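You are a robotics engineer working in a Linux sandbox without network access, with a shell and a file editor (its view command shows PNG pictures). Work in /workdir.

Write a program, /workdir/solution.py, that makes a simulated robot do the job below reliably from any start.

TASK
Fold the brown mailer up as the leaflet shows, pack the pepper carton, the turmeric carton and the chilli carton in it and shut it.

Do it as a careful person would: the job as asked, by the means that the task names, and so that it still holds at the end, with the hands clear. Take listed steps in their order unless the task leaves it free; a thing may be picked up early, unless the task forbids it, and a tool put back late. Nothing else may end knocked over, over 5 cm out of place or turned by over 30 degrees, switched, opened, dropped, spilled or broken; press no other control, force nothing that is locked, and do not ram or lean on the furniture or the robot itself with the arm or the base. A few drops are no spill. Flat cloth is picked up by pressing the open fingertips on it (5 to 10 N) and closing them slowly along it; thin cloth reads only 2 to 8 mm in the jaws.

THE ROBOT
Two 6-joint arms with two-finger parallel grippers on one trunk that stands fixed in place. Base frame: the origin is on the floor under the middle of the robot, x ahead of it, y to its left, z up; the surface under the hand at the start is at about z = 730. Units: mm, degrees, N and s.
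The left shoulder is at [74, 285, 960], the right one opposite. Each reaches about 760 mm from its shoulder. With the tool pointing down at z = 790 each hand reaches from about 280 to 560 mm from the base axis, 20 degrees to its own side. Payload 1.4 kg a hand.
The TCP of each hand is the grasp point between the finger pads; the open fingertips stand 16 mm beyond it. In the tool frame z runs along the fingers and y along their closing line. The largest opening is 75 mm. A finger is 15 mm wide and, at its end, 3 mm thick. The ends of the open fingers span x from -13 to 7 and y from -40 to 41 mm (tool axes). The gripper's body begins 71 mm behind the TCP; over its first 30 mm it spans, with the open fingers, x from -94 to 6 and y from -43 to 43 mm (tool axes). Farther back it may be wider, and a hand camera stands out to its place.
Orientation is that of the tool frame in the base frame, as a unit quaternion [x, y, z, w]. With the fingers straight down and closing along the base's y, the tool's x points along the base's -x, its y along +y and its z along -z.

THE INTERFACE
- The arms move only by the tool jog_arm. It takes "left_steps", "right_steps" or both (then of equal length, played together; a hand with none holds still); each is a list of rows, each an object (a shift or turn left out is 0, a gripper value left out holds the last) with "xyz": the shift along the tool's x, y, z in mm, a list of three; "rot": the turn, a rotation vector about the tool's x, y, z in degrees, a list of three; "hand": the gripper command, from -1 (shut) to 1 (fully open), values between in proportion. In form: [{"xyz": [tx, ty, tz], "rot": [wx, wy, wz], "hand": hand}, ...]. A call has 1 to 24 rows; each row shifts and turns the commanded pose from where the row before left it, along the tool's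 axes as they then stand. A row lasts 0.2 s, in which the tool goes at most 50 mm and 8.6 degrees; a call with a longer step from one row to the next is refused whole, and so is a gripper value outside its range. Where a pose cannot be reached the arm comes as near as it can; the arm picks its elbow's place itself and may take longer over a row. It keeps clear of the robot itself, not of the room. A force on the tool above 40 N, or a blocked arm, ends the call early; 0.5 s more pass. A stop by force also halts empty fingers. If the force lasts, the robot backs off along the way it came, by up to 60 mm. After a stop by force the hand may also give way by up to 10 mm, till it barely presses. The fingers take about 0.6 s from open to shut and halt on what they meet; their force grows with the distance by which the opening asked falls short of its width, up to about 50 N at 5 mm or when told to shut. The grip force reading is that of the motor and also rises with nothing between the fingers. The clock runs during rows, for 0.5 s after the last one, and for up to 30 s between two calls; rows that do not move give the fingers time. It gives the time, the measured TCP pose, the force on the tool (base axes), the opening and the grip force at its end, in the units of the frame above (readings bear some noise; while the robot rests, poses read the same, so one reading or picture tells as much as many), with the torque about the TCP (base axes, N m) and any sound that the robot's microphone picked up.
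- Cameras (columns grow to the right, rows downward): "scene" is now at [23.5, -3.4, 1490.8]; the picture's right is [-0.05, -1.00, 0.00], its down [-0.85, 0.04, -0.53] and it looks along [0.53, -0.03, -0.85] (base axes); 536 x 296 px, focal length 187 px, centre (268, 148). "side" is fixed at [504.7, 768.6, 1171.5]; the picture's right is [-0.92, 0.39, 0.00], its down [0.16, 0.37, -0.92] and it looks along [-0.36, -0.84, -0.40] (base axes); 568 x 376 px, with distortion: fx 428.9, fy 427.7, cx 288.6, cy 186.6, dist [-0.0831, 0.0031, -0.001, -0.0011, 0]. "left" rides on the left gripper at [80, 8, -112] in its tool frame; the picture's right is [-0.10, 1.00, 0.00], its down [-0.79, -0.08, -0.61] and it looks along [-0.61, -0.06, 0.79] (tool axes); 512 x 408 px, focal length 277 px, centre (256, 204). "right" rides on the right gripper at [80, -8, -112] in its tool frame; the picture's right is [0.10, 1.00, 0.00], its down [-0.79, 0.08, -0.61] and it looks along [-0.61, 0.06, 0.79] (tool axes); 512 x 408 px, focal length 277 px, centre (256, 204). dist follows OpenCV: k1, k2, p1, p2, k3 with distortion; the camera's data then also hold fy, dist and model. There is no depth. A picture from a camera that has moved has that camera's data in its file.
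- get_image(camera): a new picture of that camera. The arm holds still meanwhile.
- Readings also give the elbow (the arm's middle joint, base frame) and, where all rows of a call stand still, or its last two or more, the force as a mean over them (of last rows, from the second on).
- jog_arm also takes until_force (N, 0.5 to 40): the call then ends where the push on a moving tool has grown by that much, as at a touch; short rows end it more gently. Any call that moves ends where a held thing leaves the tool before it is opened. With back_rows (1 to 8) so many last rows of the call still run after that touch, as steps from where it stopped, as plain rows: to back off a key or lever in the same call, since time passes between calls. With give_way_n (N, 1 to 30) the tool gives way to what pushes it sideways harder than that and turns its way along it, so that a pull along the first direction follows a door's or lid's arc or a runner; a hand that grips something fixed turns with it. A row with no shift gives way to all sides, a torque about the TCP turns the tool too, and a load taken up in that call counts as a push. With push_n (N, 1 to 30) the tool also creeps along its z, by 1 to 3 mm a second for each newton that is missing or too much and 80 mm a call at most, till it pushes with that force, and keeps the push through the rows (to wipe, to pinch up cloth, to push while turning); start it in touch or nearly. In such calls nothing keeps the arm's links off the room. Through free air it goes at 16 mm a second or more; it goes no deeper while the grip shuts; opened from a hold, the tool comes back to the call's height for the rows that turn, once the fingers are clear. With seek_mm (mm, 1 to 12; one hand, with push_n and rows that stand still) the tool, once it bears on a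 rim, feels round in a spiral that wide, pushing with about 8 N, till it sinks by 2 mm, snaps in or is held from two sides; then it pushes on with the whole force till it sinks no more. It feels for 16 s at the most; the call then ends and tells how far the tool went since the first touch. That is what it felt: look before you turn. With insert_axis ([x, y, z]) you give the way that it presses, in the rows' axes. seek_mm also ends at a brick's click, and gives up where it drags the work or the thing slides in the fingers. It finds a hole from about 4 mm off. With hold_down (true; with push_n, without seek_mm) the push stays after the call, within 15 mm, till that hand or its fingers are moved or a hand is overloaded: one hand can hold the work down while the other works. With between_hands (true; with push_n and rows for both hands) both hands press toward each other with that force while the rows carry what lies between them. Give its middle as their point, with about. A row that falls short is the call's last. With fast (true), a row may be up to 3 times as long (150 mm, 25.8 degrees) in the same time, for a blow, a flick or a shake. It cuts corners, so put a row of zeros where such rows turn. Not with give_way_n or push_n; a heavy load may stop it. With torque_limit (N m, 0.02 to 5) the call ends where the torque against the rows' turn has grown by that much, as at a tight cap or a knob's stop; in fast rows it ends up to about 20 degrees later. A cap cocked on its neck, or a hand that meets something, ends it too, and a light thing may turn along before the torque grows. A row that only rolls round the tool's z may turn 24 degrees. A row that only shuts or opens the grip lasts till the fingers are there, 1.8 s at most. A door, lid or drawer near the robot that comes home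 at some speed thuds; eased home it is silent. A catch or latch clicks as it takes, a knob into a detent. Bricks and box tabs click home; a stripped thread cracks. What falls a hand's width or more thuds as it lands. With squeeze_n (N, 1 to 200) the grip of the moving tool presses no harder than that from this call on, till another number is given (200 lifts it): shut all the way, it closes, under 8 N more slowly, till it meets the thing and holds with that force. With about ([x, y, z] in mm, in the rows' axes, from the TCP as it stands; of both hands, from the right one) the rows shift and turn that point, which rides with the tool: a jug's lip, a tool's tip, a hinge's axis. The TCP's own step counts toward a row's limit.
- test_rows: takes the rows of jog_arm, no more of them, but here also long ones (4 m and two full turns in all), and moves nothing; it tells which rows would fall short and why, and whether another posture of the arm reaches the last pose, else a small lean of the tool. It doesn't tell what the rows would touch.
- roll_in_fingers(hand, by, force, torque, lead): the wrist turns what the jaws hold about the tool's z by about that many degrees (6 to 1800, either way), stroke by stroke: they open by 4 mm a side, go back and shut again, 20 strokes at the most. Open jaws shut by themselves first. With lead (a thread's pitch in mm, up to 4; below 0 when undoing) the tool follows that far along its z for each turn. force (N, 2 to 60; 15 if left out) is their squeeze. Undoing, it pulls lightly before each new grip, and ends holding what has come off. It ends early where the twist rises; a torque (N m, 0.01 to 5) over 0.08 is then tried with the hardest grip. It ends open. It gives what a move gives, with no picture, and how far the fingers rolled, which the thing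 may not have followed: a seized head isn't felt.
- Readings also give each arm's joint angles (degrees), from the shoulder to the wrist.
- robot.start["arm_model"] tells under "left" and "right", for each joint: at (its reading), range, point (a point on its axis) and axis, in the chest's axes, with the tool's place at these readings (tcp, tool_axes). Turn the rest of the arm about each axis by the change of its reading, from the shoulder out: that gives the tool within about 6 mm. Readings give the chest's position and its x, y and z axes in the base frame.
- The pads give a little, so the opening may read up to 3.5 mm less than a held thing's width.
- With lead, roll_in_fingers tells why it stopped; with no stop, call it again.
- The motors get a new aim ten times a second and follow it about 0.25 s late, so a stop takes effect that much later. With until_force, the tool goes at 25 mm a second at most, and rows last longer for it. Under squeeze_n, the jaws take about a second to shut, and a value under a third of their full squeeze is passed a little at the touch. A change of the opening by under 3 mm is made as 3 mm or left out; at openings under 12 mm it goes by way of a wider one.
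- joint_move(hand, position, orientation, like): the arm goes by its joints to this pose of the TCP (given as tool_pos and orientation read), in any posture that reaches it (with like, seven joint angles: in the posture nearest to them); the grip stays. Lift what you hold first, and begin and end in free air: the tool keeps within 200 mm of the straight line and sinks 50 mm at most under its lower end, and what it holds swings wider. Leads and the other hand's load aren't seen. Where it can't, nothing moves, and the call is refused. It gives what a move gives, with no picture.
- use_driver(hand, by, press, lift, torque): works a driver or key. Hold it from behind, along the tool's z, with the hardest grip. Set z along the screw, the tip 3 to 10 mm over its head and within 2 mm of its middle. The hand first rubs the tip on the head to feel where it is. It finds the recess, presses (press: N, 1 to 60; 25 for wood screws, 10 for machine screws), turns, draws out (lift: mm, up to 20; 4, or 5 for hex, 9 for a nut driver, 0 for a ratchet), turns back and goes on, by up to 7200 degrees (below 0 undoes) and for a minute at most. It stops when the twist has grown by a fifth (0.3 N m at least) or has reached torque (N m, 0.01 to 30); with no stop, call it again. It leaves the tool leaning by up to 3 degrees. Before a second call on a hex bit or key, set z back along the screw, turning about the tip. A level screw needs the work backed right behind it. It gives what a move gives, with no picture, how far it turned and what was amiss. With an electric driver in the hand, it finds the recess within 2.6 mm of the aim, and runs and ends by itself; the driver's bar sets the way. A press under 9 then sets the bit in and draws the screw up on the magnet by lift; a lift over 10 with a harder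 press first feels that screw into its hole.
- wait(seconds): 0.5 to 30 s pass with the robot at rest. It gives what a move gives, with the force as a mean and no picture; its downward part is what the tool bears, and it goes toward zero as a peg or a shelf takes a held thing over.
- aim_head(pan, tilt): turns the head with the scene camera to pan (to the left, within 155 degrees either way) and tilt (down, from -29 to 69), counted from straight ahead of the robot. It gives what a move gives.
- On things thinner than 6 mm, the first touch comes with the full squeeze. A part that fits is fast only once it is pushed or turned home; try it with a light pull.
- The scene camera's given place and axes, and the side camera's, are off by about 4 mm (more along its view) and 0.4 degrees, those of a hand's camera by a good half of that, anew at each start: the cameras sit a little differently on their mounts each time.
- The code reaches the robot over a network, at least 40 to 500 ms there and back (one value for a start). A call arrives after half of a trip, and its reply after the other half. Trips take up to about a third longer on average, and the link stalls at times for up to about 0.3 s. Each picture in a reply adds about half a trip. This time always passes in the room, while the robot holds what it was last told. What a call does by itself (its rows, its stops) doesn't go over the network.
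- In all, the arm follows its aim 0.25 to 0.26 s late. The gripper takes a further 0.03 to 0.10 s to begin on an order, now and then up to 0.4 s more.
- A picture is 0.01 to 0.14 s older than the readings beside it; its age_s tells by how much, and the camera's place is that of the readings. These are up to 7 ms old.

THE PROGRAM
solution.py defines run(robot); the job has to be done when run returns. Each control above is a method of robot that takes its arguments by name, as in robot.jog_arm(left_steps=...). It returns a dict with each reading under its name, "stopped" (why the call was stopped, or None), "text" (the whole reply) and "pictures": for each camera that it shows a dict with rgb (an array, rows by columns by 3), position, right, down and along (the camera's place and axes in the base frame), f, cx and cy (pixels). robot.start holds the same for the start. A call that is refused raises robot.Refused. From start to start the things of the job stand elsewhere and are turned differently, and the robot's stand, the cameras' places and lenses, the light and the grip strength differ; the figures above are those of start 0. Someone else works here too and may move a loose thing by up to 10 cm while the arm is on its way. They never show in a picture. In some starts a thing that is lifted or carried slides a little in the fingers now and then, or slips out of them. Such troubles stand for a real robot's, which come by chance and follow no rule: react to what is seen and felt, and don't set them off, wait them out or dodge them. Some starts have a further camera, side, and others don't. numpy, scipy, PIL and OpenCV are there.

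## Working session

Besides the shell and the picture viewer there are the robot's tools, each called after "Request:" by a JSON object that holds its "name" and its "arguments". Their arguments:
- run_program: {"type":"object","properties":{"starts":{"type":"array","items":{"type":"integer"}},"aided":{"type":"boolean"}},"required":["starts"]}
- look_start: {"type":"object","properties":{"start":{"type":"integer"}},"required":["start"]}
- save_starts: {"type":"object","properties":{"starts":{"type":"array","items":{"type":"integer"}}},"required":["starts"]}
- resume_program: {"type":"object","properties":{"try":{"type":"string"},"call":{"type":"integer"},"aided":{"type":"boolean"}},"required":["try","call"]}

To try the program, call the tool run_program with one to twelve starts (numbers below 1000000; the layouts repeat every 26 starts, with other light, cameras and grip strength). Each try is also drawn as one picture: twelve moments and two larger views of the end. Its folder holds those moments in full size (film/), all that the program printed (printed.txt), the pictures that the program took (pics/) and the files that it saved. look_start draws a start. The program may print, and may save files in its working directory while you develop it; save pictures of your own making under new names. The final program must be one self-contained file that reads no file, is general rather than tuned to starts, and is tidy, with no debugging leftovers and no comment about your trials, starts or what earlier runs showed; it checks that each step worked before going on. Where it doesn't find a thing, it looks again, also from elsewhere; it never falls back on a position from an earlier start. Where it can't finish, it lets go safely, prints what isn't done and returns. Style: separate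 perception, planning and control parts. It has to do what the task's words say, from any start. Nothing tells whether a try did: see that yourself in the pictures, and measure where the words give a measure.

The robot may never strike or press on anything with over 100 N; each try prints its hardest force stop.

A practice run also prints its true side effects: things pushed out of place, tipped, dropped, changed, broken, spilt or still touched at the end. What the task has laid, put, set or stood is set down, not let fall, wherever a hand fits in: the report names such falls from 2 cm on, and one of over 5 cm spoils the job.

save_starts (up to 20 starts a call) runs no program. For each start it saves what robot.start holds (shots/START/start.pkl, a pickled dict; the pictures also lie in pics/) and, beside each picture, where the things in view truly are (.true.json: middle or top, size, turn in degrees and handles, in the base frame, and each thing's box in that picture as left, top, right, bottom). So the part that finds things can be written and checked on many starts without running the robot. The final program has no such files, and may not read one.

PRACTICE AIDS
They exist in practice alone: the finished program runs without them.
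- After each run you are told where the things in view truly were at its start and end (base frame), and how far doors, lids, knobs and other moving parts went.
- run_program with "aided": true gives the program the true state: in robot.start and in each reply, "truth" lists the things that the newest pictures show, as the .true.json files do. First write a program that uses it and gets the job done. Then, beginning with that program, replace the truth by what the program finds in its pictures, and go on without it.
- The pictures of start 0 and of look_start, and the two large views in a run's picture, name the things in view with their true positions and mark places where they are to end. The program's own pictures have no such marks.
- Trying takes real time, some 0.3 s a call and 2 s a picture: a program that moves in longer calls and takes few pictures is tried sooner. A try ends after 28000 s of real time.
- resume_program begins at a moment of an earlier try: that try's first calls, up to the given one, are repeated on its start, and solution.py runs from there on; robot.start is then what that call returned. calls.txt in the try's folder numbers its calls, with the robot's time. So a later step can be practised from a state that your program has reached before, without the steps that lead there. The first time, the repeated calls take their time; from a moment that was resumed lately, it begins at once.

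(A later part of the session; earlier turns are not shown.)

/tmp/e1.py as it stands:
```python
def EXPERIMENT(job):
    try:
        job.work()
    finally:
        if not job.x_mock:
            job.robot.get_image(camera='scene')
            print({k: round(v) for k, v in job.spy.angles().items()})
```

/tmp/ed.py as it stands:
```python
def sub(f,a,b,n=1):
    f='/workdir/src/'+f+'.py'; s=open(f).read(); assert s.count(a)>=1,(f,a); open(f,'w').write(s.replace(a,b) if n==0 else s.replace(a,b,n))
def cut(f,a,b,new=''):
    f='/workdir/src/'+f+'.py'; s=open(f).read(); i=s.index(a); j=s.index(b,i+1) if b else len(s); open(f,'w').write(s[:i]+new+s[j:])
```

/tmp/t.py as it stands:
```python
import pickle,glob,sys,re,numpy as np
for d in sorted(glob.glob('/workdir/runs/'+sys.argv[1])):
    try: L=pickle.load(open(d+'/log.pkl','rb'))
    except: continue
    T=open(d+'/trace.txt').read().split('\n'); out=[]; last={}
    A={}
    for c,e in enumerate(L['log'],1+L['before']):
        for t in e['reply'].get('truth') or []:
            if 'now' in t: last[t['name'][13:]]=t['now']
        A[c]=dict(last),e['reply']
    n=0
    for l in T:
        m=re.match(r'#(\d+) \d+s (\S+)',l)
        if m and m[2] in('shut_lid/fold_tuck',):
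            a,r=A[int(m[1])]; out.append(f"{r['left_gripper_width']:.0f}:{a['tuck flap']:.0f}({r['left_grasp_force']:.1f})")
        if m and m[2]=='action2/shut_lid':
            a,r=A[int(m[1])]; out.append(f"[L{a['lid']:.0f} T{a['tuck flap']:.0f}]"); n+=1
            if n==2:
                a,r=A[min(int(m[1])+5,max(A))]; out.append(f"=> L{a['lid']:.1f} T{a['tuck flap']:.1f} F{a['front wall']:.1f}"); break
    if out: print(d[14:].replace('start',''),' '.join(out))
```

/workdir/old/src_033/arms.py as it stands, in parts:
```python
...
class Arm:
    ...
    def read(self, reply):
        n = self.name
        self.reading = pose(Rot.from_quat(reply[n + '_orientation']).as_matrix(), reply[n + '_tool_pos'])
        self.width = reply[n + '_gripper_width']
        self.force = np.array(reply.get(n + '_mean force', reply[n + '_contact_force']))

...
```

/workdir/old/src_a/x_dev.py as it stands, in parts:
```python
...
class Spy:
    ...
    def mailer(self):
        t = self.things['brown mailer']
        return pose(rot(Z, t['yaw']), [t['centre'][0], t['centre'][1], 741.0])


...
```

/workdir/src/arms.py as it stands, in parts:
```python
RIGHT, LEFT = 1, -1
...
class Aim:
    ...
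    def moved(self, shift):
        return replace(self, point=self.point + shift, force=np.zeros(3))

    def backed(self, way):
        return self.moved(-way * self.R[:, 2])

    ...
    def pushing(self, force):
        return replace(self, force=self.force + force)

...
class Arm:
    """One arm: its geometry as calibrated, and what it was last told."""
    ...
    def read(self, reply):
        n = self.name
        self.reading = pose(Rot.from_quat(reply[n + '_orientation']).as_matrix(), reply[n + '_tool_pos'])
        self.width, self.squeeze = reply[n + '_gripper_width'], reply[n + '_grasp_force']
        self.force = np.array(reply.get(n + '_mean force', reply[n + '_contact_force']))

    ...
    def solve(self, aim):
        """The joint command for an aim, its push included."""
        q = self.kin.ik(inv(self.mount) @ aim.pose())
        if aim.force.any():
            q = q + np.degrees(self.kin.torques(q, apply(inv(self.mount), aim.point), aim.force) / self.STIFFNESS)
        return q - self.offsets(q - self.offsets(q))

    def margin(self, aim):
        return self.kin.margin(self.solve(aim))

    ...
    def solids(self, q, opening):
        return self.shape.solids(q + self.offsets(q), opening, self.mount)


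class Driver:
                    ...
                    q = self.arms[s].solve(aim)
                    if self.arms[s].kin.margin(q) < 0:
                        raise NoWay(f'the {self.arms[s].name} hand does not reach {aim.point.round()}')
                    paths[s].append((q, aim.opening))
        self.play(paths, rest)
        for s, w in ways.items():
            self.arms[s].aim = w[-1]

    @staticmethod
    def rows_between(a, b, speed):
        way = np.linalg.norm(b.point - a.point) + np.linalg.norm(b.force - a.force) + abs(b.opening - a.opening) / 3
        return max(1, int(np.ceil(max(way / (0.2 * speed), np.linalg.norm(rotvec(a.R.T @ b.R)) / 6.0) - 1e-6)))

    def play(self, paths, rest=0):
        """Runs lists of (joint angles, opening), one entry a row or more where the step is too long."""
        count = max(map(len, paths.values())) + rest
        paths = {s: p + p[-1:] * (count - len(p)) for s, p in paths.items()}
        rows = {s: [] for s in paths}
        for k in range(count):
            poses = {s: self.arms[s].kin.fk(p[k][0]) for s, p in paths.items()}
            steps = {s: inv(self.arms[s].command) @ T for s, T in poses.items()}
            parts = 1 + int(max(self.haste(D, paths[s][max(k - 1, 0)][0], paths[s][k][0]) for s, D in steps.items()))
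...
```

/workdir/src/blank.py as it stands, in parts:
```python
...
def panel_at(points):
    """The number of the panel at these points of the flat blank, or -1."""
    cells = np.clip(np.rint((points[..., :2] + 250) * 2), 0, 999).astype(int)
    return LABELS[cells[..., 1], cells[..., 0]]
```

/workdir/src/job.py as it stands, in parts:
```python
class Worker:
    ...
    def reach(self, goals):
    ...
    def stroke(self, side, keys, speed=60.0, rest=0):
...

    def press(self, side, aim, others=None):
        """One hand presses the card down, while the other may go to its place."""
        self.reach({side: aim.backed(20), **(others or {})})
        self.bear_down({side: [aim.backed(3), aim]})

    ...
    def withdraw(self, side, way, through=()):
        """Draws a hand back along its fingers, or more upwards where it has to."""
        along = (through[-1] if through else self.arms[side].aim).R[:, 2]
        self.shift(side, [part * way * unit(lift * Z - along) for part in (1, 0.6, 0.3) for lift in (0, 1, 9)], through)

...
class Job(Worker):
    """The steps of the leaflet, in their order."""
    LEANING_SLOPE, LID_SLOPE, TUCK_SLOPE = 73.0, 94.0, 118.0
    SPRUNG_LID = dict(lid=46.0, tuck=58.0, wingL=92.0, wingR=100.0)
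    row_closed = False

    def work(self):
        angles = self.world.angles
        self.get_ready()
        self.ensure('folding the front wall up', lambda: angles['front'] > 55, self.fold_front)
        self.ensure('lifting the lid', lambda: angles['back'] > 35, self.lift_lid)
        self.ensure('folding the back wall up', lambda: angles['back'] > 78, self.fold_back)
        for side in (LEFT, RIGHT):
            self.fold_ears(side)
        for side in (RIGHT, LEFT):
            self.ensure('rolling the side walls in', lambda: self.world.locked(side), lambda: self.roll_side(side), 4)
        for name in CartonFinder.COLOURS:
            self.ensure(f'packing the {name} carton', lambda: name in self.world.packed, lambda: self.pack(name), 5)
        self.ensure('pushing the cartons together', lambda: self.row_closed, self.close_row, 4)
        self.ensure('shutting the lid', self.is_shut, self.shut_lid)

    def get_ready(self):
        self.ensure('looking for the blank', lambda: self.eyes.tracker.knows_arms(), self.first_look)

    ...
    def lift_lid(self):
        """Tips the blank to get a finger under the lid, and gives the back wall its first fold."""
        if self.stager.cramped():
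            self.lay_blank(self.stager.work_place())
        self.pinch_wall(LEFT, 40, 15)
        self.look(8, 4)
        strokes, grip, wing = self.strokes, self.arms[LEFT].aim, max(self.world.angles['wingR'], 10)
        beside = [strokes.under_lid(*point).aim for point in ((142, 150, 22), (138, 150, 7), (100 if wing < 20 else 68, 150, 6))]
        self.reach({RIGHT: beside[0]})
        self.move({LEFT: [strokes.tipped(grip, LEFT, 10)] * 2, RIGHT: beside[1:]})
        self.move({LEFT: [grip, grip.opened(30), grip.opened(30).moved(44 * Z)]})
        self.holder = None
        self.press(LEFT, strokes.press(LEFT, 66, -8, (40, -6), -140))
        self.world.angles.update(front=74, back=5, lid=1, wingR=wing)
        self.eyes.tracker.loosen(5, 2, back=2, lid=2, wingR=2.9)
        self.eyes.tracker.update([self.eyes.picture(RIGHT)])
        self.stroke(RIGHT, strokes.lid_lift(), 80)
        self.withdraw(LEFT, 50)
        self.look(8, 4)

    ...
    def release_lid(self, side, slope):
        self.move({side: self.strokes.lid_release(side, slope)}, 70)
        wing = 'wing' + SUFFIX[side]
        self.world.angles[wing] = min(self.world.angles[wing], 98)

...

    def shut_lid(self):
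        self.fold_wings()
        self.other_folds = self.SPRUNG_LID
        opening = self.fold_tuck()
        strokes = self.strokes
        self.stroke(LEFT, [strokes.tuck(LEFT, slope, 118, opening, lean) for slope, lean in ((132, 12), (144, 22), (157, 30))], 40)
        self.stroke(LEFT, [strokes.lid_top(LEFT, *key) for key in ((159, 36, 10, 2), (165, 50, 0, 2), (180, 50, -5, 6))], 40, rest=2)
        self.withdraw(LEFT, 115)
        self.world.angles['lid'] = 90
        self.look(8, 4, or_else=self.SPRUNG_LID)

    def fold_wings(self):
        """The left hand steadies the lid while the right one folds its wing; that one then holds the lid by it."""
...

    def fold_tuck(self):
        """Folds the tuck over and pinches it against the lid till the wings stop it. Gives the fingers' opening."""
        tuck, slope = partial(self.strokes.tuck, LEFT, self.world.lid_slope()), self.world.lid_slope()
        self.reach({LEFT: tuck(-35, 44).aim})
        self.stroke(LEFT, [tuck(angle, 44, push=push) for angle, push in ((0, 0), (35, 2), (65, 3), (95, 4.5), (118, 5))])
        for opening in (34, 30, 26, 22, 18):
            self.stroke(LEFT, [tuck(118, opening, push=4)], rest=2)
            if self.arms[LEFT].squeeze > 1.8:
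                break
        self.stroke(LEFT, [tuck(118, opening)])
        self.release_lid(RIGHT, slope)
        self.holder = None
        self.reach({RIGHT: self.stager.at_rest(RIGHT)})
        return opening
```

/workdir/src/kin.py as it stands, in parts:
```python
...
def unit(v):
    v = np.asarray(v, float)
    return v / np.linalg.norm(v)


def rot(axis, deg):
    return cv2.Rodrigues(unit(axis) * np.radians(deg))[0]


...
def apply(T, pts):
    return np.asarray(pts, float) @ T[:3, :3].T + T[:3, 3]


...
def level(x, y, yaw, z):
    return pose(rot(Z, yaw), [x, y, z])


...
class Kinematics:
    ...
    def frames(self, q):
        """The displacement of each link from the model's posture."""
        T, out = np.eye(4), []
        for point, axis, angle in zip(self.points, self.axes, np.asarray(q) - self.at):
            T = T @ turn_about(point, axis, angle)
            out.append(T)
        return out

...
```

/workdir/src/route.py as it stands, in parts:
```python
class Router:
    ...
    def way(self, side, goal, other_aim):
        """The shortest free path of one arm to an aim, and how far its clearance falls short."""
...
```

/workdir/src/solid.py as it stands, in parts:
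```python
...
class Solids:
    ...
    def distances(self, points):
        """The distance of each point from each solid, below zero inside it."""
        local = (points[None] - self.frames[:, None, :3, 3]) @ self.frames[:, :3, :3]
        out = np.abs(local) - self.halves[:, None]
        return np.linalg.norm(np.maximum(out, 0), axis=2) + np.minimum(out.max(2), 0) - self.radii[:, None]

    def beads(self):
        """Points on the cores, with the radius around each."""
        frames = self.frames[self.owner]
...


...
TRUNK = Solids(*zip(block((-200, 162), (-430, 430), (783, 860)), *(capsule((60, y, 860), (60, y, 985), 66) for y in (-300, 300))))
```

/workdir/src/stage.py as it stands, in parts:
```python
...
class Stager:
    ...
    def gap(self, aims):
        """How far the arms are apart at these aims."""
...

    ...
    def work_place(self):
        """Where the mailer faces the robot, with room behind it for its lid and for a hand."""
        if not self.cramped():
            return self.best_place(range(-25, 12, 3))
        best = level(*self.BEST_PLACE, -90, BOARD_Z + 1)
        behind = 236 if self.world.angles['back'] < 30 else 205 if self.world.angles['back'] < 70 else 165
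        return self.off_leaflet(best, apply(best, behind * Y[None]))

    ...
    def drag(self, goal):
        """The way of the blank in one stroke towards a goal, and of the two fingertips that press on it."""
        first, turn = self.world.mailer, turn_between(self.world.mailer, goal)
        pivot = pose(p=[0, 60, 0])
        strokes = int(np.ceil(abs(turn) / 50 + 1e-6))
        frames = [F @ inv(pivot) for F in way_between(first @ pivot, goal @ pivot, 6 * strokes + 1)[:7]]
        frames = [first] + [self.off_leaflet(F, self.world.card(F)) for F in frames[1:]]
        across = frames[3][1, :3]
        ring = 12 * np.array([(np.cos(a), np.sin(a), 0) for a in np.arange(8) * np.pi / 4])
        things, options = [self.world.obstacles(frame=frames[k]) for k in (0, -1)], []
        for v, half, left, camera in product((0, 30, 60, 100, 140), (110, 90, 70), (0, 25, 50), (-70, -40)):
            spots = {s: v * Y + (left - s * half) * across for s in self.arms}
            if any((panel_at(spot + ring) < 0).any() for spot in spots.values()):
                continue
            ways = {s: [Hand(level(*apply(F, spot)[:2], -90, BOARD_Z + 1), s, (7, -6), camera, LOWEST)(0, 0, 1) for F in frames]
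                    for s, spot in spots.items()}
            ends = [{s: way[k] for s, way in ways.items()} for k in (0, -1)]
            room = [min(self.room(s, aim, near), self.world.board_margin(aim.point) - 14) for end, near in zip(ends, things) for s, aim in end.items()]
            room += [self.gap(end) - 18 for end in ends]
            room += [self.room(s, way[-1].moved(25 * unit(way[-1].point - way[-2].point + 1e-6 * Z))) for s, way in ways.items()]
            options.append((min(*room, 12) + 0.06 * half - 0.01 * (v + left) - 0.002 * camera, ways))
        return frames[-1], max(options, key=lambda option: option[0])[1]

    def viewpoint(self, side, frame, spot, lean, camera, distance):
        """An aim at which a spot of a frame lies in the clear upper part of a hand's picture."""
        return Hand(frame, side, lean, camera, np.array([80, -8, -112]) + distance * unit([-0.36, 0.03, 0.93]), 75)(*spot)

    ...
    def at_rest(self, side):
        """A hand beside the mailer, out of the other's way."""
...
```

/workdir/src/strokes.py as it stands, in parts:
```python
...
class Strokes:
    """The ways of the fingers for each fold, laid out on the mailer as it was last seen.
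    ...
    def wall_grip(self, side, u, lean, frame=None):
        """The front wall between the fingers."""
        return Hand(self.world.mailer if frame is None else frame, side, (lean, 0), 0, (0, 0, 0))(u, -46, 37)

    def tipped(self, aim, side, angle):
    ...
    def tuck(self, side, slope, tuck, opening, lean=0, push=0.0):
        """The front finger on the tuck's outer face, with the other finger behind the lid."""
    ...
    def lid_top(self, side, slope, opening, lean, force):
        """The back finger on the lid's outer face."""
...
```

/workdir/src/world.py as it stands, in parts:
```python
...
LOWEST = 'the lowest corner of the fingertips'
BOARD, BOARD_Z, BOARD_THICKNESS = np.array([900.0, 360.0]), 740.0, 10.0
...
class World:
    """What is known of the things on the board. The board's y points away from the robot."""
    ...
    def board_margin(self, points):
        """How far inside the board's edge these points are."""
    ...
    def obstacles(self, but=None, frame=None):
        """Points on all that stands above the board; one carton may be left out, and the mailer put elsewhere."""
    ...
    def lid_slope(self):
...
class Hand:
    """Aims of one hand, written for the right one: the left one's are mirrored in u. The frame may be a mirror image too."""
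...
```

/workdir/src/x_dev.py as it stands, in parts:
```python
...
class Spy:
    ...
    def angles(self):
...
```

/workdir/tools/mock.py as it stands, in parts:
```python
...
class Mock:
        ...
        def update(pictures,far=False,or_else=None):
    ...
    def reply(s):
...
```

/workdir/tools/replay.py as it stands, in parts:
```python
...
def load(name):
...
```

```bash
cd /workdir/tools; cat > /tmp/ed1.py <<'E'
from ed import *
cut('job',"""        for opening in (34, 30, 26, 22, 18):""","""        self.release_lid(RIGHT, slope)""","""        self.stroke(LEFT, [tuck(118, opening, push=4) for opening in (34, 30, self.TUCK_OPENING)], 15, rest=3)
        self.stroke(LEFT, [tuck(118, self.TUCK_OPENING)])
""")
E
cat ed.py; python3 /tmp/t.py '05[3-6]*' | tail -45
```

```text
def sub(f,a,b,n=1):
    f='/workdir/src/'+f+'.py'; s=open(f).read(); assert s.count(a)>=1,(f,a); open(f,'w').write(s.replace(a,b) if n==0 else s.replace(a,b,n))
def cut(f,a,b,new=''):
    f='/workdir/src/'+f+'.py'; s=open(f).read(); i=s.index(a); j=s.index(b,i+1) if b else len(s); open(f,'w').write(s[:i]+new+s[j:])
053_54 44:117(0.0) 34:117(0.5) 30:120(1.6) 26:128(1.5) 22:136(2.5) 22:135(3.8) [L72 T131] [L90 T90] => L89.7 T89.9 F89.0
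053_57 44:121(1.0) 34:119(0.7) 31:122(0.3) 26:128(1.1) 21:138(1.9) 21:137(2.8) [L75 T133] [L90 T90] => L89.1 T90.4 F89.1
053_58 44:118(1.1) 34:118(0.9) 30:120(0.8) 26:128(1.6) 22:136(2.3) 22:135(2.4) [L73 T131] [L89 T91] => L88.5 T91.1 F89.0
053_59 44:116(0.8) 34:116(0.1) 30:119(1.4) 24:129(1.7) 21:136(1.8) 17:144(2.8) 17:144(3.7) [L70 T140] [L89 T90] => L88.5 T91.1 F89.0
053_60 44:122(0.4) 34:120(0.8) 30:122(1.9) 30:121(1.1) [L70 T115] [L90 T90] => L89.6 T90.0 F89.0
053_62 44:119(0.3) 35:118(1.0) 31:122(0.0) 26:127(1.8) 20:139(1.8) 18:145(2.6) 18:144(3.0) [L70 T141] [L89 T90] => L88.4 T91.2 F89.1
053_65 44:119(0.8) 34:118(0.7) 30:119(1.0) 24:129(1.5) 22:135(2.2) 22:134(2.9) [L72 T129] [L77 T100] => L43.0 T79.3 F89.5
053_66 44:128(0.9) 34:124(0.9) 30:122(0.5) 26:128(1.3) 21:139(2.0) 21:137(2.6) [L72 T133] [L89 T90] => L89.0 T90.6 F89.0
053_70 44:124(0.2) 34:123(0.2) 30:123(0.8) 26:131(0.6) 23:138(1.0) 17:148(2.8) 17:148(2.8) [L66 T147] [L90 T90] => L88.5 T91.0 F89.0
053_72 44:118(1.2) 34:118(0.1) 30:120(0.8) 25:129(2.0) 25:128(2.7) [L70 T122] [L88 T91] => L88.2 T91.3 F89.0
053_74 44:108(0.8) 34:112(0.1) 31:114(0.4) 26:125(0.2) 21:134(2.4) 21:134(2.9) [L71 T128] [L87 T92] => L86.6 T92.9 F89.0
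053_76 44:125(1.0) 34:121(0.5) 31:126(0.4) 26:132(1.6) 22:140(2.7) 22:140(2.5) [L72 T137] [L79 T99] => L42.7 T82.7 F89.7
054_103 44:112(1.0) 34:114(0.3) 31:116(0.4) 26:122(1.2) 22:132(2.4) 22:131(2.7) [L72 T124] [L87 T92] => L87.2 T92.2 F89.0
054_79 44:118(0.1) 34:117(0.7) 31:120(0.4) 26:127(1.6) 21:136(1.9) 21:135(3.1) [L73 T131] [L89 T91] => L88.3 T91.3 F89.0
054_81 45:119(0.6) 34:119(0.5) 30:121(0.2) 24:131(1.7) 21:139(1.4) 16:148(2.8) 16:148(3.2) [L68 T145] [L89 T91] => L87.8 T91.7 F89.1
054_87 44:118(0.9) 34:119(0.4) 30:124(0.9) 25:130(2.4) 25:130(2.6) [L71 T124] [L89 T91] => L88.6 T91.0 F89.0
054_89 44:114(0.0) 34:115(0.2) 30:115(1.8) 24:127(2.2) 26:121(2.2) [L72 T111] [L88 T91] => L88.3 T91.2 F89.0
054_90 44:114(0.5) 34:116(0.3) 28:123(2.4) 28:123(2.1) [L70 T116] [L90 T90] => L89.5 T90.0 F89.0
054_93 44:114(0.3) 35:115(0.4) 31:119(0.9) 26:124(0.7) 22:132(1.4) 17:145(2.3) 17:144(2.9) [L70 T141] [L88 T92] => L87.1 T92.4 F89.0
054_94 44:119(0.5) 34:115(0.1) 30:117(1.0) 26:124(1.1) 21:136(2.6) 21:134(3.0) [L72 T129] [L87 T92] => L86.6 T92.8 F89.1
054_95 44:121(0.7) 34:120(0.7) 30:121(0.9) 25:129(2.1) 25:128(2.8) [L71 T122] [L87 T92] => L87.4 T92.1 F89.0
054_99 44:114(0.5) 34:118(0.6) 31:121(0.3) 25:129(1.5) 20:138(2.5) 20:137(3.3) [L72 T133] [L89 T91] => L88.4 T91.2 F89.0
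055_106 44:114(0.7) 34:115(0.6) 30:117(2.1) 30:116(2.7) [L70 T108] [L90 T90] => L89.5 T90.0 F89.0
055_110 44:119(0.6) 34:117(0.5) 31:119(0.4) 26:126(2.0) 26:125(2.4) [L71 T118] [L88 T91] => L88.4 T91.1 F89.0
055_113 44:110(0.8) 34:111(1.1) 31:116(0.4) 24:126(2.7) 24:125(2.9) [L71 T113] [L87 T93] => L86.9 T92.6 F89.1
055_116 44:122(0.7) 34:117(1.0) 29:124(1.1) 26:131(2.1) 26:130(2.9) [L72 T124] [L90 T90] => L89.8 T89.7 F89.0
055_118 44:117(0.7) 34:118(0.3) 31:120(0.7) 26:127(1.4) 22:136(1.7) 18:143(2.4) 18:143(2.8) [L66 T142] 43:135(0.0) 34:135(0.0) 30:133(0.0) 26:129(0.0) 22:127(0.0) 18:124(0.1) 18:120(0.1)
055_122 44:116(0.8) 34:115(0.4) 30:118(2.1) 30:115(1.5) [L69 T104] [L89 T91] => L88.9 T90.6 F89.0
055_124 44:122(0.5) 34:120(0.4) 30:122(1.8) 26:128(0.4) 21:137(3.0) 21:136(3.1) [L73 T133] [L89 T90] => L88.5 T91.0 F89.1
055_126 44:119(0.8) 34:116(0.4) 30:122(1.3) 26:130(1.7) 22:137(1.9) 22:136(3.0) [L74 T132] [L91 T89] => L91.0 T88.6 F89.0
055_75 44:112(1.3) 34:118(0.5) 30:118(1.3) 24:128(1.9) 25:127(2.4) [L69 T120] [L88 T92] => L88.1 T91.5 F89.0
056_108 44:113(0.4) 34:114(0.5) 30:119(1.6) 24:128(1.2) 21:136(1.8) 17:143(3.2) 17:143(3.8) [L69 T142] [L87 T93] => L86.4 T93.0 F89.1
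056_118 44:124(1.0) 34:122(0.7) 30:120(0.2) 26:125(1.1) 22:134(1.4) 18:143(1.3) 18:142(3.0) [L71 T139] [L88 T92] => L87.6 T91.9 F89.0
056_131 44:115(0.2) 34:118(0.6) 31:120(1.3) 26:128(1.1) 20:138(1.3) 18:143(1.3) 18:142(3.1) [L72 T137] [L89 T90] => L88.3 T91.2 F89.1
056_133 44:122(0.5) 34:123(0.8) 30:133(0.5) 26:137(1.5) 23:142(1.5) 17:153(2.1) 17:153(2.2) [L74 T152] [L91 T94] => L61.1 T105.1 F89.3
056_134 44:127(0.6) 34:123(0.4) 30:125(0.7) 25:133(1.4) 22:140(1.5) 18:147(2.2) 18:147(2.2) [L68 T145] [L90 T90] => L88.8 T90.7 F89.1
056_137 44:123(0.7) 34:122(1.0) 30:120(0.1) 26:125(0.8) 20:136(2.4) 20:136(3.1) [L74 T131] [L89 T91] => L88.4 T91.2 F89.0
056_141 44:114(0.6) 34:116(0.6) 31:119(1.0) 25:128(2.5) 25:128(2.2) [L72 T121] [L88 T91] => L88.5 T91.1 F89.0
056_143 44:116(0.4) 34:117(0.1) 30:120(2.0) 30:119(2.3) [L68 T112] [L89 T91] => L88.9 T90.7 F89.0
056_154 44:121(0.7) 34:118(0.1) 30:122(0.9) 25:132(1.8) 21:139(1.9) 21:139(3.0) [L72 T136] [L90 T90] => L89.1 T90.5 F89.0
```

```bash
cd /workdir/tools; cat > /tmp/ed1.py <<'E'
from ed import *
cut('job',"""    def shut_lid(self):""","""        self.withdraw(LEFT, 115)""","""    def shut_lid(self):
        self.fold_wings()
        self.other_folds = self.SPRUNG_LID
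        self.fold_tuck()
        strokes = self.strokes
        self.stroke(LEFT, [strokes.tuck(LEFT, slope, 118, self.TUCK_GRIP, lean) for slope, lean in ((132, 12), (144, 22), (157, 30))], 40)
        self.stroke(LEFT, [strokes.lid_top(LEFT, *key) for key in ((159, 36, 10, 2), (165, 50, 0, 2), (180, 50, -5, 6))], 40, rest=2)
""")
cut('job',"""    def fold_tuck(self):""",None,'''    def fold_tuck(self):
        """Folds the tuck far enough to go in behind the front wall, but no farther: its spring holds the lid shut."""
        slope = self.world.lid_slope()
        tuck = partial(self.strokes.tuck, LEFT, slope)
        self.reach({LEFT: tuck(-35, 44).aim})
        self.stroke(LEFT, [tuck(angle, 44, push=push) for angle, push in ((0, 0), (35, 2), (65, 3), (95, 4.5), (118, 5))])
        for opening in (34, 30, self.TUCK_GRIP):
            self.stroke(LEFT, [tuck(118, opening, push=4)], rest=2)
        self.stroke(LEFT, [tuck(118, self.TUCK_GRIP)])
        self.release_lid(RIGHT, slope)
        self.holder = None
        self.reach({RIGHT: self.stager.at_rest(RIGHT)})
''')
sub('job',"LEANING_SLOPE, LID_SLOPE, TUCK_SLOPE = 73.0, 94.0, 118.0","LEANING_SLOPE, LID_SLOPE, TUCK_SLOPE, TUCK_GRIP = 73.0, 94.0, 118.0, 26.0")
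sub('job',"lambda: angles['back'] > 78, self.fold_back","lambda: angles['back'] > 68, self.fold_back")
sub('arms',"""        self.width, self.squeeze = reply[n + '_gripper_width'], reply[n + '_grasp_force']""","""        self.width = reply[n + '_gripper_width']""")
cut('stage',"""        for v, half, left, camera in product(""","""    def viewpoint(""",'''        for v, half, left, (lean, camera) in product((0, 30, 60, 100, 140), (110, 90, 70), (0, 25, 50), ((7, -70), (7, -40), (20, -70))):
            spots = {s: v * Y + (left - s * half) * across for s in self.arms}
            if any((panel_at(spot + ring) < 0).any() for spot in spots.values()):
                continue
            ways = {s: [Hand(level(*apply(F, spot)[:2], -90, BOARD_Z + 1), s, (lean, -6), camera, LOWEST)(0, 0, 1) for F in frames]
                    for s, spot in spots.items()}
            ends = [{s: way[k] for s, way in ways.items()} for k in (0, -1)]
            pushes = [{s: way[k].pushing(6 * unit(way[k].point - way[k - 1].point + 1e-6 * Z)) for s, way in ways.items()} for k in (1, 3, -1)]
            room = [min(self.room(s, aim, near), self.world.board_margin(aim.point) - 14) for end, near in zip(ends, things) for s, aim in end.items()]
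            room += [self.gap(aims) - 12 for aims in ends + pushes] + [self.room(s, aim.moved(4 * aim.force)) for s, aim in pushes[-1].items()]
            options.append((min(*room, 12) + 0.06 * half - 0.01 * (v + left) - 0.002 * camera - 0.1 * lean, ways))
        return frames[-1], max(options, key=lambda option: option[0])[1]

''')
sub('strokes','''        """The front wall between the fingers."""
        return Hand(self.world.mailer if frame is None else frame, side, (lean, 0), 0, (0, 0, 0))(u, -46, 37)
''','''        """The front wall between the fingers. Close to the robot's platform the hand leans away from that."""
        frame = self.world.mailer if frame is None else frame
        return Hand(frame, side, (lean, np.clip((290 - frame[0, 3]) / 2.5, 0, 12)), 0, (0, 0, 0))(u, -46, 37)
''')
E
python3 - <<'E'
import sys; sys.path.insert(0,'/workdir/tools'); exec(open('/tmp/ed1.py').read())
E
cd ..; grep -n "squeeze\b" src/*.py | head; cat > /tmp/e2.py <<'E'
def EXPERIMENT(job):
    import os
    dx=float(os.environ.get('DX',0)); 
    job.get_ready()
    w=job.world
    for T in [w.mailer,w.board,*w.cartons.values()]: T[0,3]+=dx
    w.mailer[:3,:3]=w.mailer[:3,:3]@rot(Z,float(os.environ.get('DA',0)))
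    job.work()
E
EXP=/tmp/e2.py tools/mk.sh dev; (DX=-7 START=0 python3 tools/mock.py > /tmp/m1.txt 2>&1 & DX=3 DA=-17 START=0 python3 tools/mock.py > /tmp/m2.txt 2>&1; wait); cat /tmp/m1.txt /tmp/m2.txt
```

```text
src/job.py:521:        ways = {side: self.strokes.row_squeeze(side, z) for side, z in heights.items()}
src/job.py:522:        self.move({side: squeeze for side, (squeeze, _) in ways.items()}, 30, rest=2)
src/strokes.py:142:    def row_squeeze(self, side, z):
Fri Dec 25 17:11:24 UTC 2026
######## start 0
 131s work/fold_front.0    !!rfloor=-3
 232s press/reach       !!lm=2j3
 234s lift_lid/press    !!lm=2j3 lplat=3
 244s withdraw/shift    !!lm=2j3
 256s hold_wall/pinch_wall    !!lplat=8
 337s fold_ears/fold_ear.4    !!lm=3j3
 337s fold_ears/fold_ear.5    !!lm=3j4
 338s fold_ears/fold_ear.0    !!lm=3j3
 339s fold_ears/fold_ear.1    !!lm=1j3
 384s fold_ears/fold_ear.4    !!rm=4j3
 385s fold_ears/fold_ear.5    !!rm=3j4
 386s fold_ears/fold_ear.0    !!rm=4j3
    TROUBLE the right hand does not reach [338. -85. 773.]
While folding the ears in: the right hand does not reach [338. -85. 773.].
 418s fold_ears/fold_ear.0    !!rm=2j3
 633s work/close_row    !!rplat=7 lplat=7
 640s work/close_row    !!arms=15j5
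 642s work/close_row    !!rplat=3 lplat=3 arms=17j5
 683s fold_wing/reach    !!lm=2j6
 714s fold_tuck/release_lid    !!rm=2j3
ALL DONE 729.1000000000107
cpu 46
######## start 0
 130s work/fold_front.0    !!rfloor=-3
 227s press/reach       !!lm=2j3
 229s lift_lid/press    !!lm=2j3 lplat=9
 232s work/lift_lid.0    !!lm=3j3 lplat=9
 239s withdraw/shift    !!lm=2j3
 334s fold_ears/fold_ear.1    !!lm=2j3
 338s go_to_view/reach    !!lm=1j3
 382s fold_ears/fold_ear.1    !!rm=2j3
 386s go_to_view/reach    !!rm=1j3
 618s work/close_row    !!arms=18j5
 662s fold_wing/reach    !!lm=2j6
 692s fold_tuck/release_lid    !!rm=1j3
ALL DONE 707.2000000000087
cpu 37
```

```bash
cd /workdir; sed -i "s/else 205 if self.world.angles\['back'\] < 70 else 165/else 205 if self.world.angles['back'] < 68 else 135/" src/stage.py; EXP=/tmp/e2.py tools/mk.sh dev; (DX=-7 START=0 python3 tools/mock.py > /tmp/m1.txt 2>&1 & DX=5 DA=12 START=0 python3 tools/mock.py > /tmp/m2.txt 2>&1; wait); cat /tmp/m1.txt /tmp/m2.txt
```

```text
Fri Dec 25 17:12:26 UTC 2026
######## start 0
 131s work/fold_front.0    !!rfloor=-3
 232s press/reach       !!lm=2j3
 234s lift_lid/press    !!lm=2j3 lplat=3
 244s withdraw/shift    !!lm=2j3
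 256s hold_wall/pinch_wall    !!lplat=8
 334s fold_ear/reach    !!lfloor=-7
 335s fold_ears/fold_ear.0    !!lfloor=-14
 340s fold_ears/fold_ear.1    !!lm=2j3
 344s go_to_view/reach    !!lm=1j3
 380s fold_ear/reach    !!rfloor=-9
 382s fold_ears/fold_ear.0    !!rfloor=-16
 387s fold_ears/fold_ear.1    !!rm=2j3
 390s go_to_view/reach    !!rm=1j3
 660s fold_wing/reach    !!lm=4j6
ALL DONE 705.8000000000076
cpu 38
######## start 0
 129s work/fold_front.0    !!rfloor=-3
 226s press/reach       !!lm=2j3
 228s lift_lid/press    !!lm=3j3
 239s withdraw/shift    !!lm=2j3
 327s fold_ear/reach    !!lfloor=-7
 329s fold_ears/fold_ear.0    !!lfloor=-14
 333s fold_ears/fold_ear.1    !!lm=2j3
 338s go_to_view/reach    !!lm=3j3
 374s fold_ear/reach    !!rfloor=-9
 376s fold_ears/fold_ear.0    !!rfloor=-16
 381s fold_ears/fold_ear.1    !!rm=2j3
 385s go_to_view/reach    !!rm=3j3
ALL DONE 703.8000000000081
cpu 35
```

```bash
cd /workdir; sed -i "s/< 68 else 135/< 68 else 156/" src/stage.py; cat > /tmp/g.py <<'E'
from replay import *
import pickle
start=pickle.load(open('/workdir/shots/0/start.pkl','rb'))
arms={s:Arm(s,start) for s in (RIGHT,LEFT)}
NAMES=[f'f{i}' for i in range(6) for s in 'ab']+['body','motor','cam','rod','j5','l4','j4','fore','x']
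w=World(); w.board=level(298,-30,-90,740); S=Strokes(w)
for x in (262,270,350):
  w.mailer=level(x,4,-90,741)
  for lean,cam in (((40,-6),-140),((40,-6),-155),((40,-6),-170),((40,0),-140),((34,-3),-150),((30,-6),-150)):
    a=arms[LEFT]; aim=S.press(LEFT,66,-8,lean,cam); out=[]
    for A in (aim,aim.backed(20),aim.backed(50)):
        q=a.solve(A); so=a.solids(q,0); p,r=so.beads(); d=(TRUNK.distances(p)-r).min(0); out.append((round(d.min()),NAMES[so.owner[d.argmin()]],round(a.kin.margin(q))))
    hit=99
    for back,lid in ((62,12),(80,14),(100,10),(110,6)):
        w.angles.update(front=74,back=back,lid=lid); d=a.solids(a.solve(aim.backed(0)),0).distances(w.obstacles()); hit=min(hit,d[6:].min())
    print(x,lean,cam,out,round(hit))
E
tools/py /tmp/g.py
```

```text
262 (40, -6) -140 [(-2, 'cam', 0), (18, 'cam', -1), (36, 'cam', -2)] -15
262 (40, -6) -155 [(18, 'cam', -2), (36, 'cam', -3), (36, 'body', -4)] -15
262 (40, -6) -170 [(34, 'body', -4), (38, 'body', -5), (36, 'body', -6)] -8
262 (40, 0) -140 [(12, 'cam', 6), (32, 'cam', 5), (50, 'cam', 5)] -16
262 (34, -3) -150 [(17, 'cam', 3), (40, 'cam', 2), (45, 'body', 2)] -17
262 (30, -6) -150 [(9, 'cam', 2), (33, 'cam', 1), (38, 'body', 0)] -16
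270 (40, -6) -140 [(6, 'cam', 2), (22, 'cam', 1), (39, 'cam', 0)] -15
270 (40, -6) -155 [(26, 'cam', 0), (42, 'cam', -1), (44, 'body', -2)] -15
270 (40, -6) -170 [(42, 'body', -2), (46, 'body', -3), (44, 'body', -4)] -8
270 (40, 0) -140 [(20, 'cam', 8), (37, 'cam', 7), (55, 'cam', 7)] -16
270 (34, -3) -150 [(25, 'cam', 5), (45, 'cam', 4), (53, 'body', 4)] -17
270 (30, -6) -150 [(17, 'cam', 3), (38, 'cam', 3), (46, 'body', 2)] -16
350 (40, -6) -140 [(84, 'cam', 21), (91, 'cam', 21), (97, 'cam', 20)] -15
350 (40, -6) -155 [(104, 'cam', 19), (112, 'cam', 19), (119, 'cam', 18)] -15
350 (40, -6) -170 [(121, 'body', 15), (126, 'body', 16), (122, 'fore', 15)] -8
350 (40, 0) -140 [(100, 'cam', 28), (108, 'cam', 28), (116, 'cam', 28)] -16
350 (34, -3) -150 [(104, 'cam', 24), (114, 'cam', 24), (123, 'cam', 23)] -17
350 (30, -6) -150 [(96, 'cam', 22), (106, 'cam', 22), (114, 'cam', 21)] -16
```

```bash
cd /workdir; python3 - <<'E'
import sys; sys.path.insert(0,'/workdir/tools')
from ed import *
sub('strokes','''        """The front wall between the fingers. Close to the robot's platform the hand leans away from that."""
        frame = self.world.mailer if frame is None else frame
        return Hand(frame, side, (lean, np.clip((290 - frame[0, 3]) / 2.5, 0, 12)), 0, (0, 0, 0))(u, -46, 37)
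''','''        """The front wall between the fingers."""
        frame = self.world.mailer if frame is None else frame
        return Hand(frame, side, (lean, self.off_platform(frame)), 0, (0, 0, 0))(u, -46, 37)
''')
sub('strokes','''    def press(self, side''','''    @staticmethod
    def off_platform(frame):
        """How far a hand on the mailer leans away from the robot, to keep clear of its platform."""
        return np.clip((290 - frame[0, 3]) / 2.5, 0, 10)

    def press(self, side''')
sub('job',"strokes.press(LEFT, 66, -8, (40, -6), -140))","strokes.press(LEFT, 66, -8, (40, strokes.off_platform(self.world.mailer) - 6), -140))")
E
EXP=/tmp/e2.py tools/mk.sh dev; (DX=-9 START=0,3,7 python3 tools/mock.py > /tmp/m1.txt 2>&1 & DX=5 DA=12 START=0,19,11 python3 tools/mock.py > /tmp/m2.txt 2>&1; wait); cat /tmp/m1.txt /tmp/m2.txt
```

```text
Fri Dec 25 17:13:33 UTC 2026
######## start 0
 130s work/fold_front.0    !!rfloor=-3
 256s hold_wall/pinch_wall    !!lplat=5
 340s fold_ears/fold_ear.1    !!lm=2j3
 344s go_to_view/reach    !!lm=1j3
 388s fold_ears/fold_ear.1    !!rm=2j3
 391s go_to_view/reach    !!rm=1j3
 619s work/close_row    !!arms=17j5
 621s work/close_row    !!rplat=9 lplat=9
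 662s fold_wing/reach    !!lm=2j6
 693s fold_tuck/release_lid    !!rm=1j3
ALL DONE 708.2000000000079
cpu 38
######## start 3
 199s fold_ears/fold_ear.1    !!lm=4j3
 203s go_to_view/reach    !!lm=2j3
 247s fold_ears/fold_ear.1    !!rm=4j3
 251s go_to_view/reach    !!rm=2j3
ALL DONE 561.7999999999929
cpu 19
######## start 7
 144s lift_lid/press    !!lfloor=-1
 212s fold_ears/fold_ear.1    !!lm=2j3
 260s fold_ears/fold_ear.1    !!rm=2j3
 264s go_to_view/reach    !!rm=1j3
ALL DONE 569.9999999999937
cpu 22
######## start 0
 129s work/fold_front.0    !!rfloor=-3
 333s fold_ears/fold_ear.1    !!lm=2j3
 337s go_to_view/reach    !!lm=1j3
 381s fold_ears/fold_ear.1    !!rm=2j3
 384s go_to_view/reach    !!rm=1j3
 657s fold_wing/reach    !!lm=3j6
 688s fold_tuck/release_lid    !!rm=2j3
ALL DONE 703.000000000008
cpu 37
######## start 19
 211s fold_ears/fold_ear.1    !!lm=2j3
 259s fold_ears/fold_ear.1    !!rm=2j3
 264s go_to_view/reach    !!rm=3j3
 368s pack/take_carton    !!lm=4j3
ALL DONE 574.0999999999945
cpu 21
######## start 11
 197s fold_ears/fold_ear.1    !!lm=4j3
 201s go_to_view/reach    !!lm=2j3
 244s fold_ears/fold_ear.1    !!rm=4j3
 248s go_to_view/reach    !!rm=2j3
 421s pack/reach        !!rm=1j4
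ALL DONE 575.2999999999946
cpu 20
```

```bash
cd /workdir; grep -h "TROUBLE" runs/05[3-6]_*/trace.txt | sed 's/^#[0-9]* [0-9]*s //; s/\[.*\]//; s/[0-9]\+/N/g' | cut -c1-130 | sort | uniq -c | sort -rn; grep -l "left the tool" runs/0[45]*/trace.txt; for f in $(grep -l "left the tool" runs/05*/trace.txt); do grep -B3 "left the tool" $f | cut -c1-170; echo; done
```

```text
      5 TROUBLE left hand out of reach, approached as far as the arm can
      4 TROUBLE the pepper carton is not found
      4 TROUBLE stopped in row N (left hand): the held thing left the tool; the commanded pose is now the measured one
      4 TROUBLE no free way (N mm short)
      3 TROUBLE stopped in row N (left hand): the arm was blocked (hand on something outside); the commanded pose is now the measured one
      3 TROUBLE right hand out of reach, approached as far as the arm can
      2 TROUBLE the mailer is not where it was
      1 TROUBLE the right hand does not reach 
      1 TROUBLE the pepper carton cannot be taken
      1 TROUBLE the front wall is not between the fingers
      1 TROUBLE stopped in row N (right hand): the force on the tool passed its limit at N N (the readings are from after the stop); the c
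      1 TROUBLE stopped in row N (left hand): the force on the tool passed its limit at N N (the readings are from after the stop); the co
runs/053_start65/trace.txt
runs/053_start76/trace.txt
runs/054_start97/trace.txt
runs/055_start118/trace.txt
#342 788s fold_tuck/reach M395,-3,-89 tilt6
#343 790s shut_lid/fold_tuck M398,-5,-90 tilt6 lid=38 tuck=121 |l [ 14 -17 102] F[ 3 -5  2] w44
#344 792s shut_lid/fold_tuck M399,-5,-91 tilt5 tuck=129 |l [  7   5 104] F[-0  1  2] w33
#344 792s TROUBLE stopped in row 3 (left hand): the held thing left the tool; the commanded pose is now the measured one

#312 612s shut_lid/fold_tuck M413,22,-91 tilt5 tuck=147 |l [ 11 -12  98] F[-1  4  0] w25
#313 614s shut_lid/fold_tuck M412,22,-91 tilt5 tuck=152 |l [11 -9 98] F[-1  4  0] w22
#314 615s shut_lid/fold_tuck M411,22,-91 tilt5 lid=33 |l [  6   3 103] F[0 0 0] w22
#314 615s TROUBLE stopped in row 1 (left hand): the held thing left the tool; the commanded pose is now the measured one

#202 363s pack/take_carton M383,-23,-86 |l [299 -17   3] F[ 0 -0  1] w36
#203 364s action2/pack M383,-23,-86 |l [298 -15  75] F[ 2 -1 -3] w36
#204 366s pack/reach M383,-23,-86
#204 366s TROUBLE stopped in row 5 (left hand): the held thing left the tool; the commanded pose is now the measured one

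#311 578s fold_tuck/release_lid M368,-22,-93 wingR=162 |r [130   3  91] F[-1 -1 -2] w56
#312 581s fold_tuck/reach M367,-22,-93
#313 584s action2/shut_lid M378,-27,-91 lid=66 |l [ -2 -19  74] F[0 0 1] w18
#313 584s TROUBLE stopped in row 9 (left hand): the held thing left the tool; the commanded pose is now the measured one
```

```bash
cd /workdir; cat src/cartons.py
```

```text
class CartonFinder:
    """Finds the cartons on the board by their colour against the wood, and fits a box's outline to each."""
    COLOURS = {'pepper': (-0.35, -0.06), 'turmeric': (-0.02, 0.57), 'chilli': (0.65, 0.01)}
    MIDDLE = BOARD_Z + CARTON[2] / 2

    def __init__(self, picture, world):
        self.picture, self.world = picture, world
        self.pixels = np.dstack(np.indices(picture.free.shape)[::-1]).astype(float)
        ground = picture.on_plane(self.pixels, BOARD_Z)
        way = np.linalg.norm(ground - picture.camera[:3, 3], axis=2)
        margin = world.board_margin(ground)
        self.on_wood, self.over_wood = ((picture.free > 0.5) & (margin > least) for least in (3 + 0.008 * way, -35))
        self.pixel_area = (way / picture.f) ** 2
        chroma = -np.diff(picture.logs, axis=2)
        self.chroma = chroma - (np.median(chroma[self.on_wood], axis=0) if self.on_wood.any() else 0)

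    def blob(self, name):
        """The outline of the largest patch of a carton's colour or None, and the pixels that tell.

        Those just beyond the board's edge don't, where the table has that colour too."""
        colour = np.array(self.COLOURS[name])
        along, across = (self.chroma @ axis / (colour @ colour) for axis in (colour, [-colour[1], colour[0]]))
        rim = self.over_wood & ~self.on_wood
        known = self.on_wood if (along[rim] > 0.3).sum() > 0.25 * rim.sum() else self.over_wood
        mask = np.uint8(known & (along > 0.55) & (np.abs(across) < 0.45 * along))
        size = 1 + 2 * int(5 / np.sqrt(np.median(self.pixel_area[mask > 0]))) if mask.any() else 1
        count, labels = cv2.connectedComponents(cv2.dilate(mask, np.ones((size, size))))
        areas = np.bincount(labels.ravel(), (mask * self.pixel_area).ravel(), count)
        return cv2.convexHull(np.int32(self.pixels[(labels == areas.argmax()) & (mask > 0)])) if areas.max() > 350 else None, known

    def outlines(self, x):
        """Those of a whole carton at (x, y, yaw) and of its top."""
        corners, _ = self.picture.project(apply(level(*x, self.MIDDLE), CARTON_CORNERS))
        return [cv2.convexHull(np.float32(some))[:, 0] for some in (corners, corners[1::2])]

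    @staticmethod
    def cover(hull, pixels):
        """How much of each pixel an outline covers."""
        normals = (np.roll(hull, -1, 0) - hull) @ [[0, 1], [-1, 0]]
        normals /= np.linalg.norm(normals, axis=1, keepdims=True)
        return np.clip((pixels @ normals.T - (hull * normals).sum(1)).min(1) + 0.5, 0, 1)

    def find(self, name):
        """By how many millimetres a carton's pose may be off, and that pose; or None. Its sides may lose their colour in the shade."""
        picture, (hull, known) = self.picture, self.blob(name)
        if hull is None:
            return None
        patch = cv2.fillConvexPoly(np.zeros(known.shape, np.uint8), hull, 1) > 0
        centre = picture.on_plane(self.pixels[patch].mean(0), self.MIDDLE)
        points = picture.on_plane(self.pixels, self.MIDDLE + 6)
        near = np.linalg.norm(points - centre, axis=2) < 75
        stride = max(1, int(np.sqrt(near.sum() / 5000)))
        near &= (self.pixels % stride == 0).all(2)
        frames = [self.world.mailer @ F for F in panel_frames(self.world.angles).values()]
        unseen = ~known[near] | covered(points[near], picture.camera[:3, 3], frames)
        pixels = self.pixels[near]
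        weights = np.where(patch[near], 0.9, np.where(unseen, -0.03, -0.06)), np.where(patch[near], 0.15, np.where(unseen, -0.03, -1.0))
        score = lambda x: 100 * sum(self.cover(hull, pixels) @ w for hull, w in zip(self.outlines(x), weights)) / patch[near].sum()
        x, fit = max((climb(score, [*centre[:2], yaw], [6, 6, 12], 5) for yaw in (0, 60, 120)), key=lambda found: found[1])
        whole, top = self.outlines(x)
        of_whole, of_top = (patch.sum() / cv2.contourArea(hull) for hull in (whole, top))
        in_view = stride ** 2 * self.cover(whole, pixels) @ (patch[near] | ~unseen) / cv2.contourArea(whole)
        flaws = [40 * (0.92 - of_top), 40 * (of_whole - 1.08), 25 * (0.93 - in_view), 0.2 * (88 - fit), 15 - self.world.board_margin(x)]
        doubt = np.sqrt(self.pixel_area[patch].mean()) + np.maximum(flaws, 0).sum()
        return (doubt, level(*x, self.MIDDLE)) if fit > 60 and of_whole > 0.2 else None


class Eyes:
    """Takes pictures and keeps the world up to date with them."""

    def __init__(self, robot, arms, world):
        self.robot, self.arms, self.world = robot, arms, world
        self.tracker = Tracker(arms, world)

    def picture(self, side=None):
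        """A picture from a hand's camera or the head's, without the robot and what it carries."""
        arm = self.arms.get(side)
        name = arm.name if arm else 'scene'
        picture = Picture(self.robot.get_image(camera=name)['pictures'][name], arm)
        picture.hide(TRUNK)
        for other in self.arms.values():
            picture.hide(other.solids(other.joints(), other.width))
        return picture

    def find_blank(self, scene):
        """Looks all over the head's picture for the board and the flat blank."""
        view = TopView(scene, BOARD_Z)
        if self.world.board is None:
            self.world.board, _ = view.find_board()
        self.world.mailer = view.find_blank(self.world)[0] @ pose(p=Z)
        self.tracker.loosen(6, 2)
        return self.tracker.update([scene])

    def find_mailer(self, scene):
        """Looks in the head's picture for the mailer as it was last folded."""
        self.world.mailer = level(*next(self.tracker.hunt([scene])), BOARD_Z + 1)
        return True

    def find_cartons(self, pictures, names=CartonFinder.COLOURS, doubt=np.inf):
        """Notes the cartons that these pictures show, and tells by how much each may be off."""
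        finders, doubts = [CartonFinder(picture, self.world) for picture in pictures], {}
        for name in names:
            if found := [sight for finder in finders if (sight := finder.find(name)) and sight[0] < doubt]:
                doubts[name], place = min(found, key=lambda sight: sight[0])
                self.world.note_carton(name, place)
        return doubts
```

```bash
cd /workdir; cp -r src old/src_057; EXP=/tmp/e1.py tools/mk.sh dev; ls runs | tail -3
```

```text
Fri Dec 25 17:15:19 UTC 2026
056_start149
056_start154
056_start156
```

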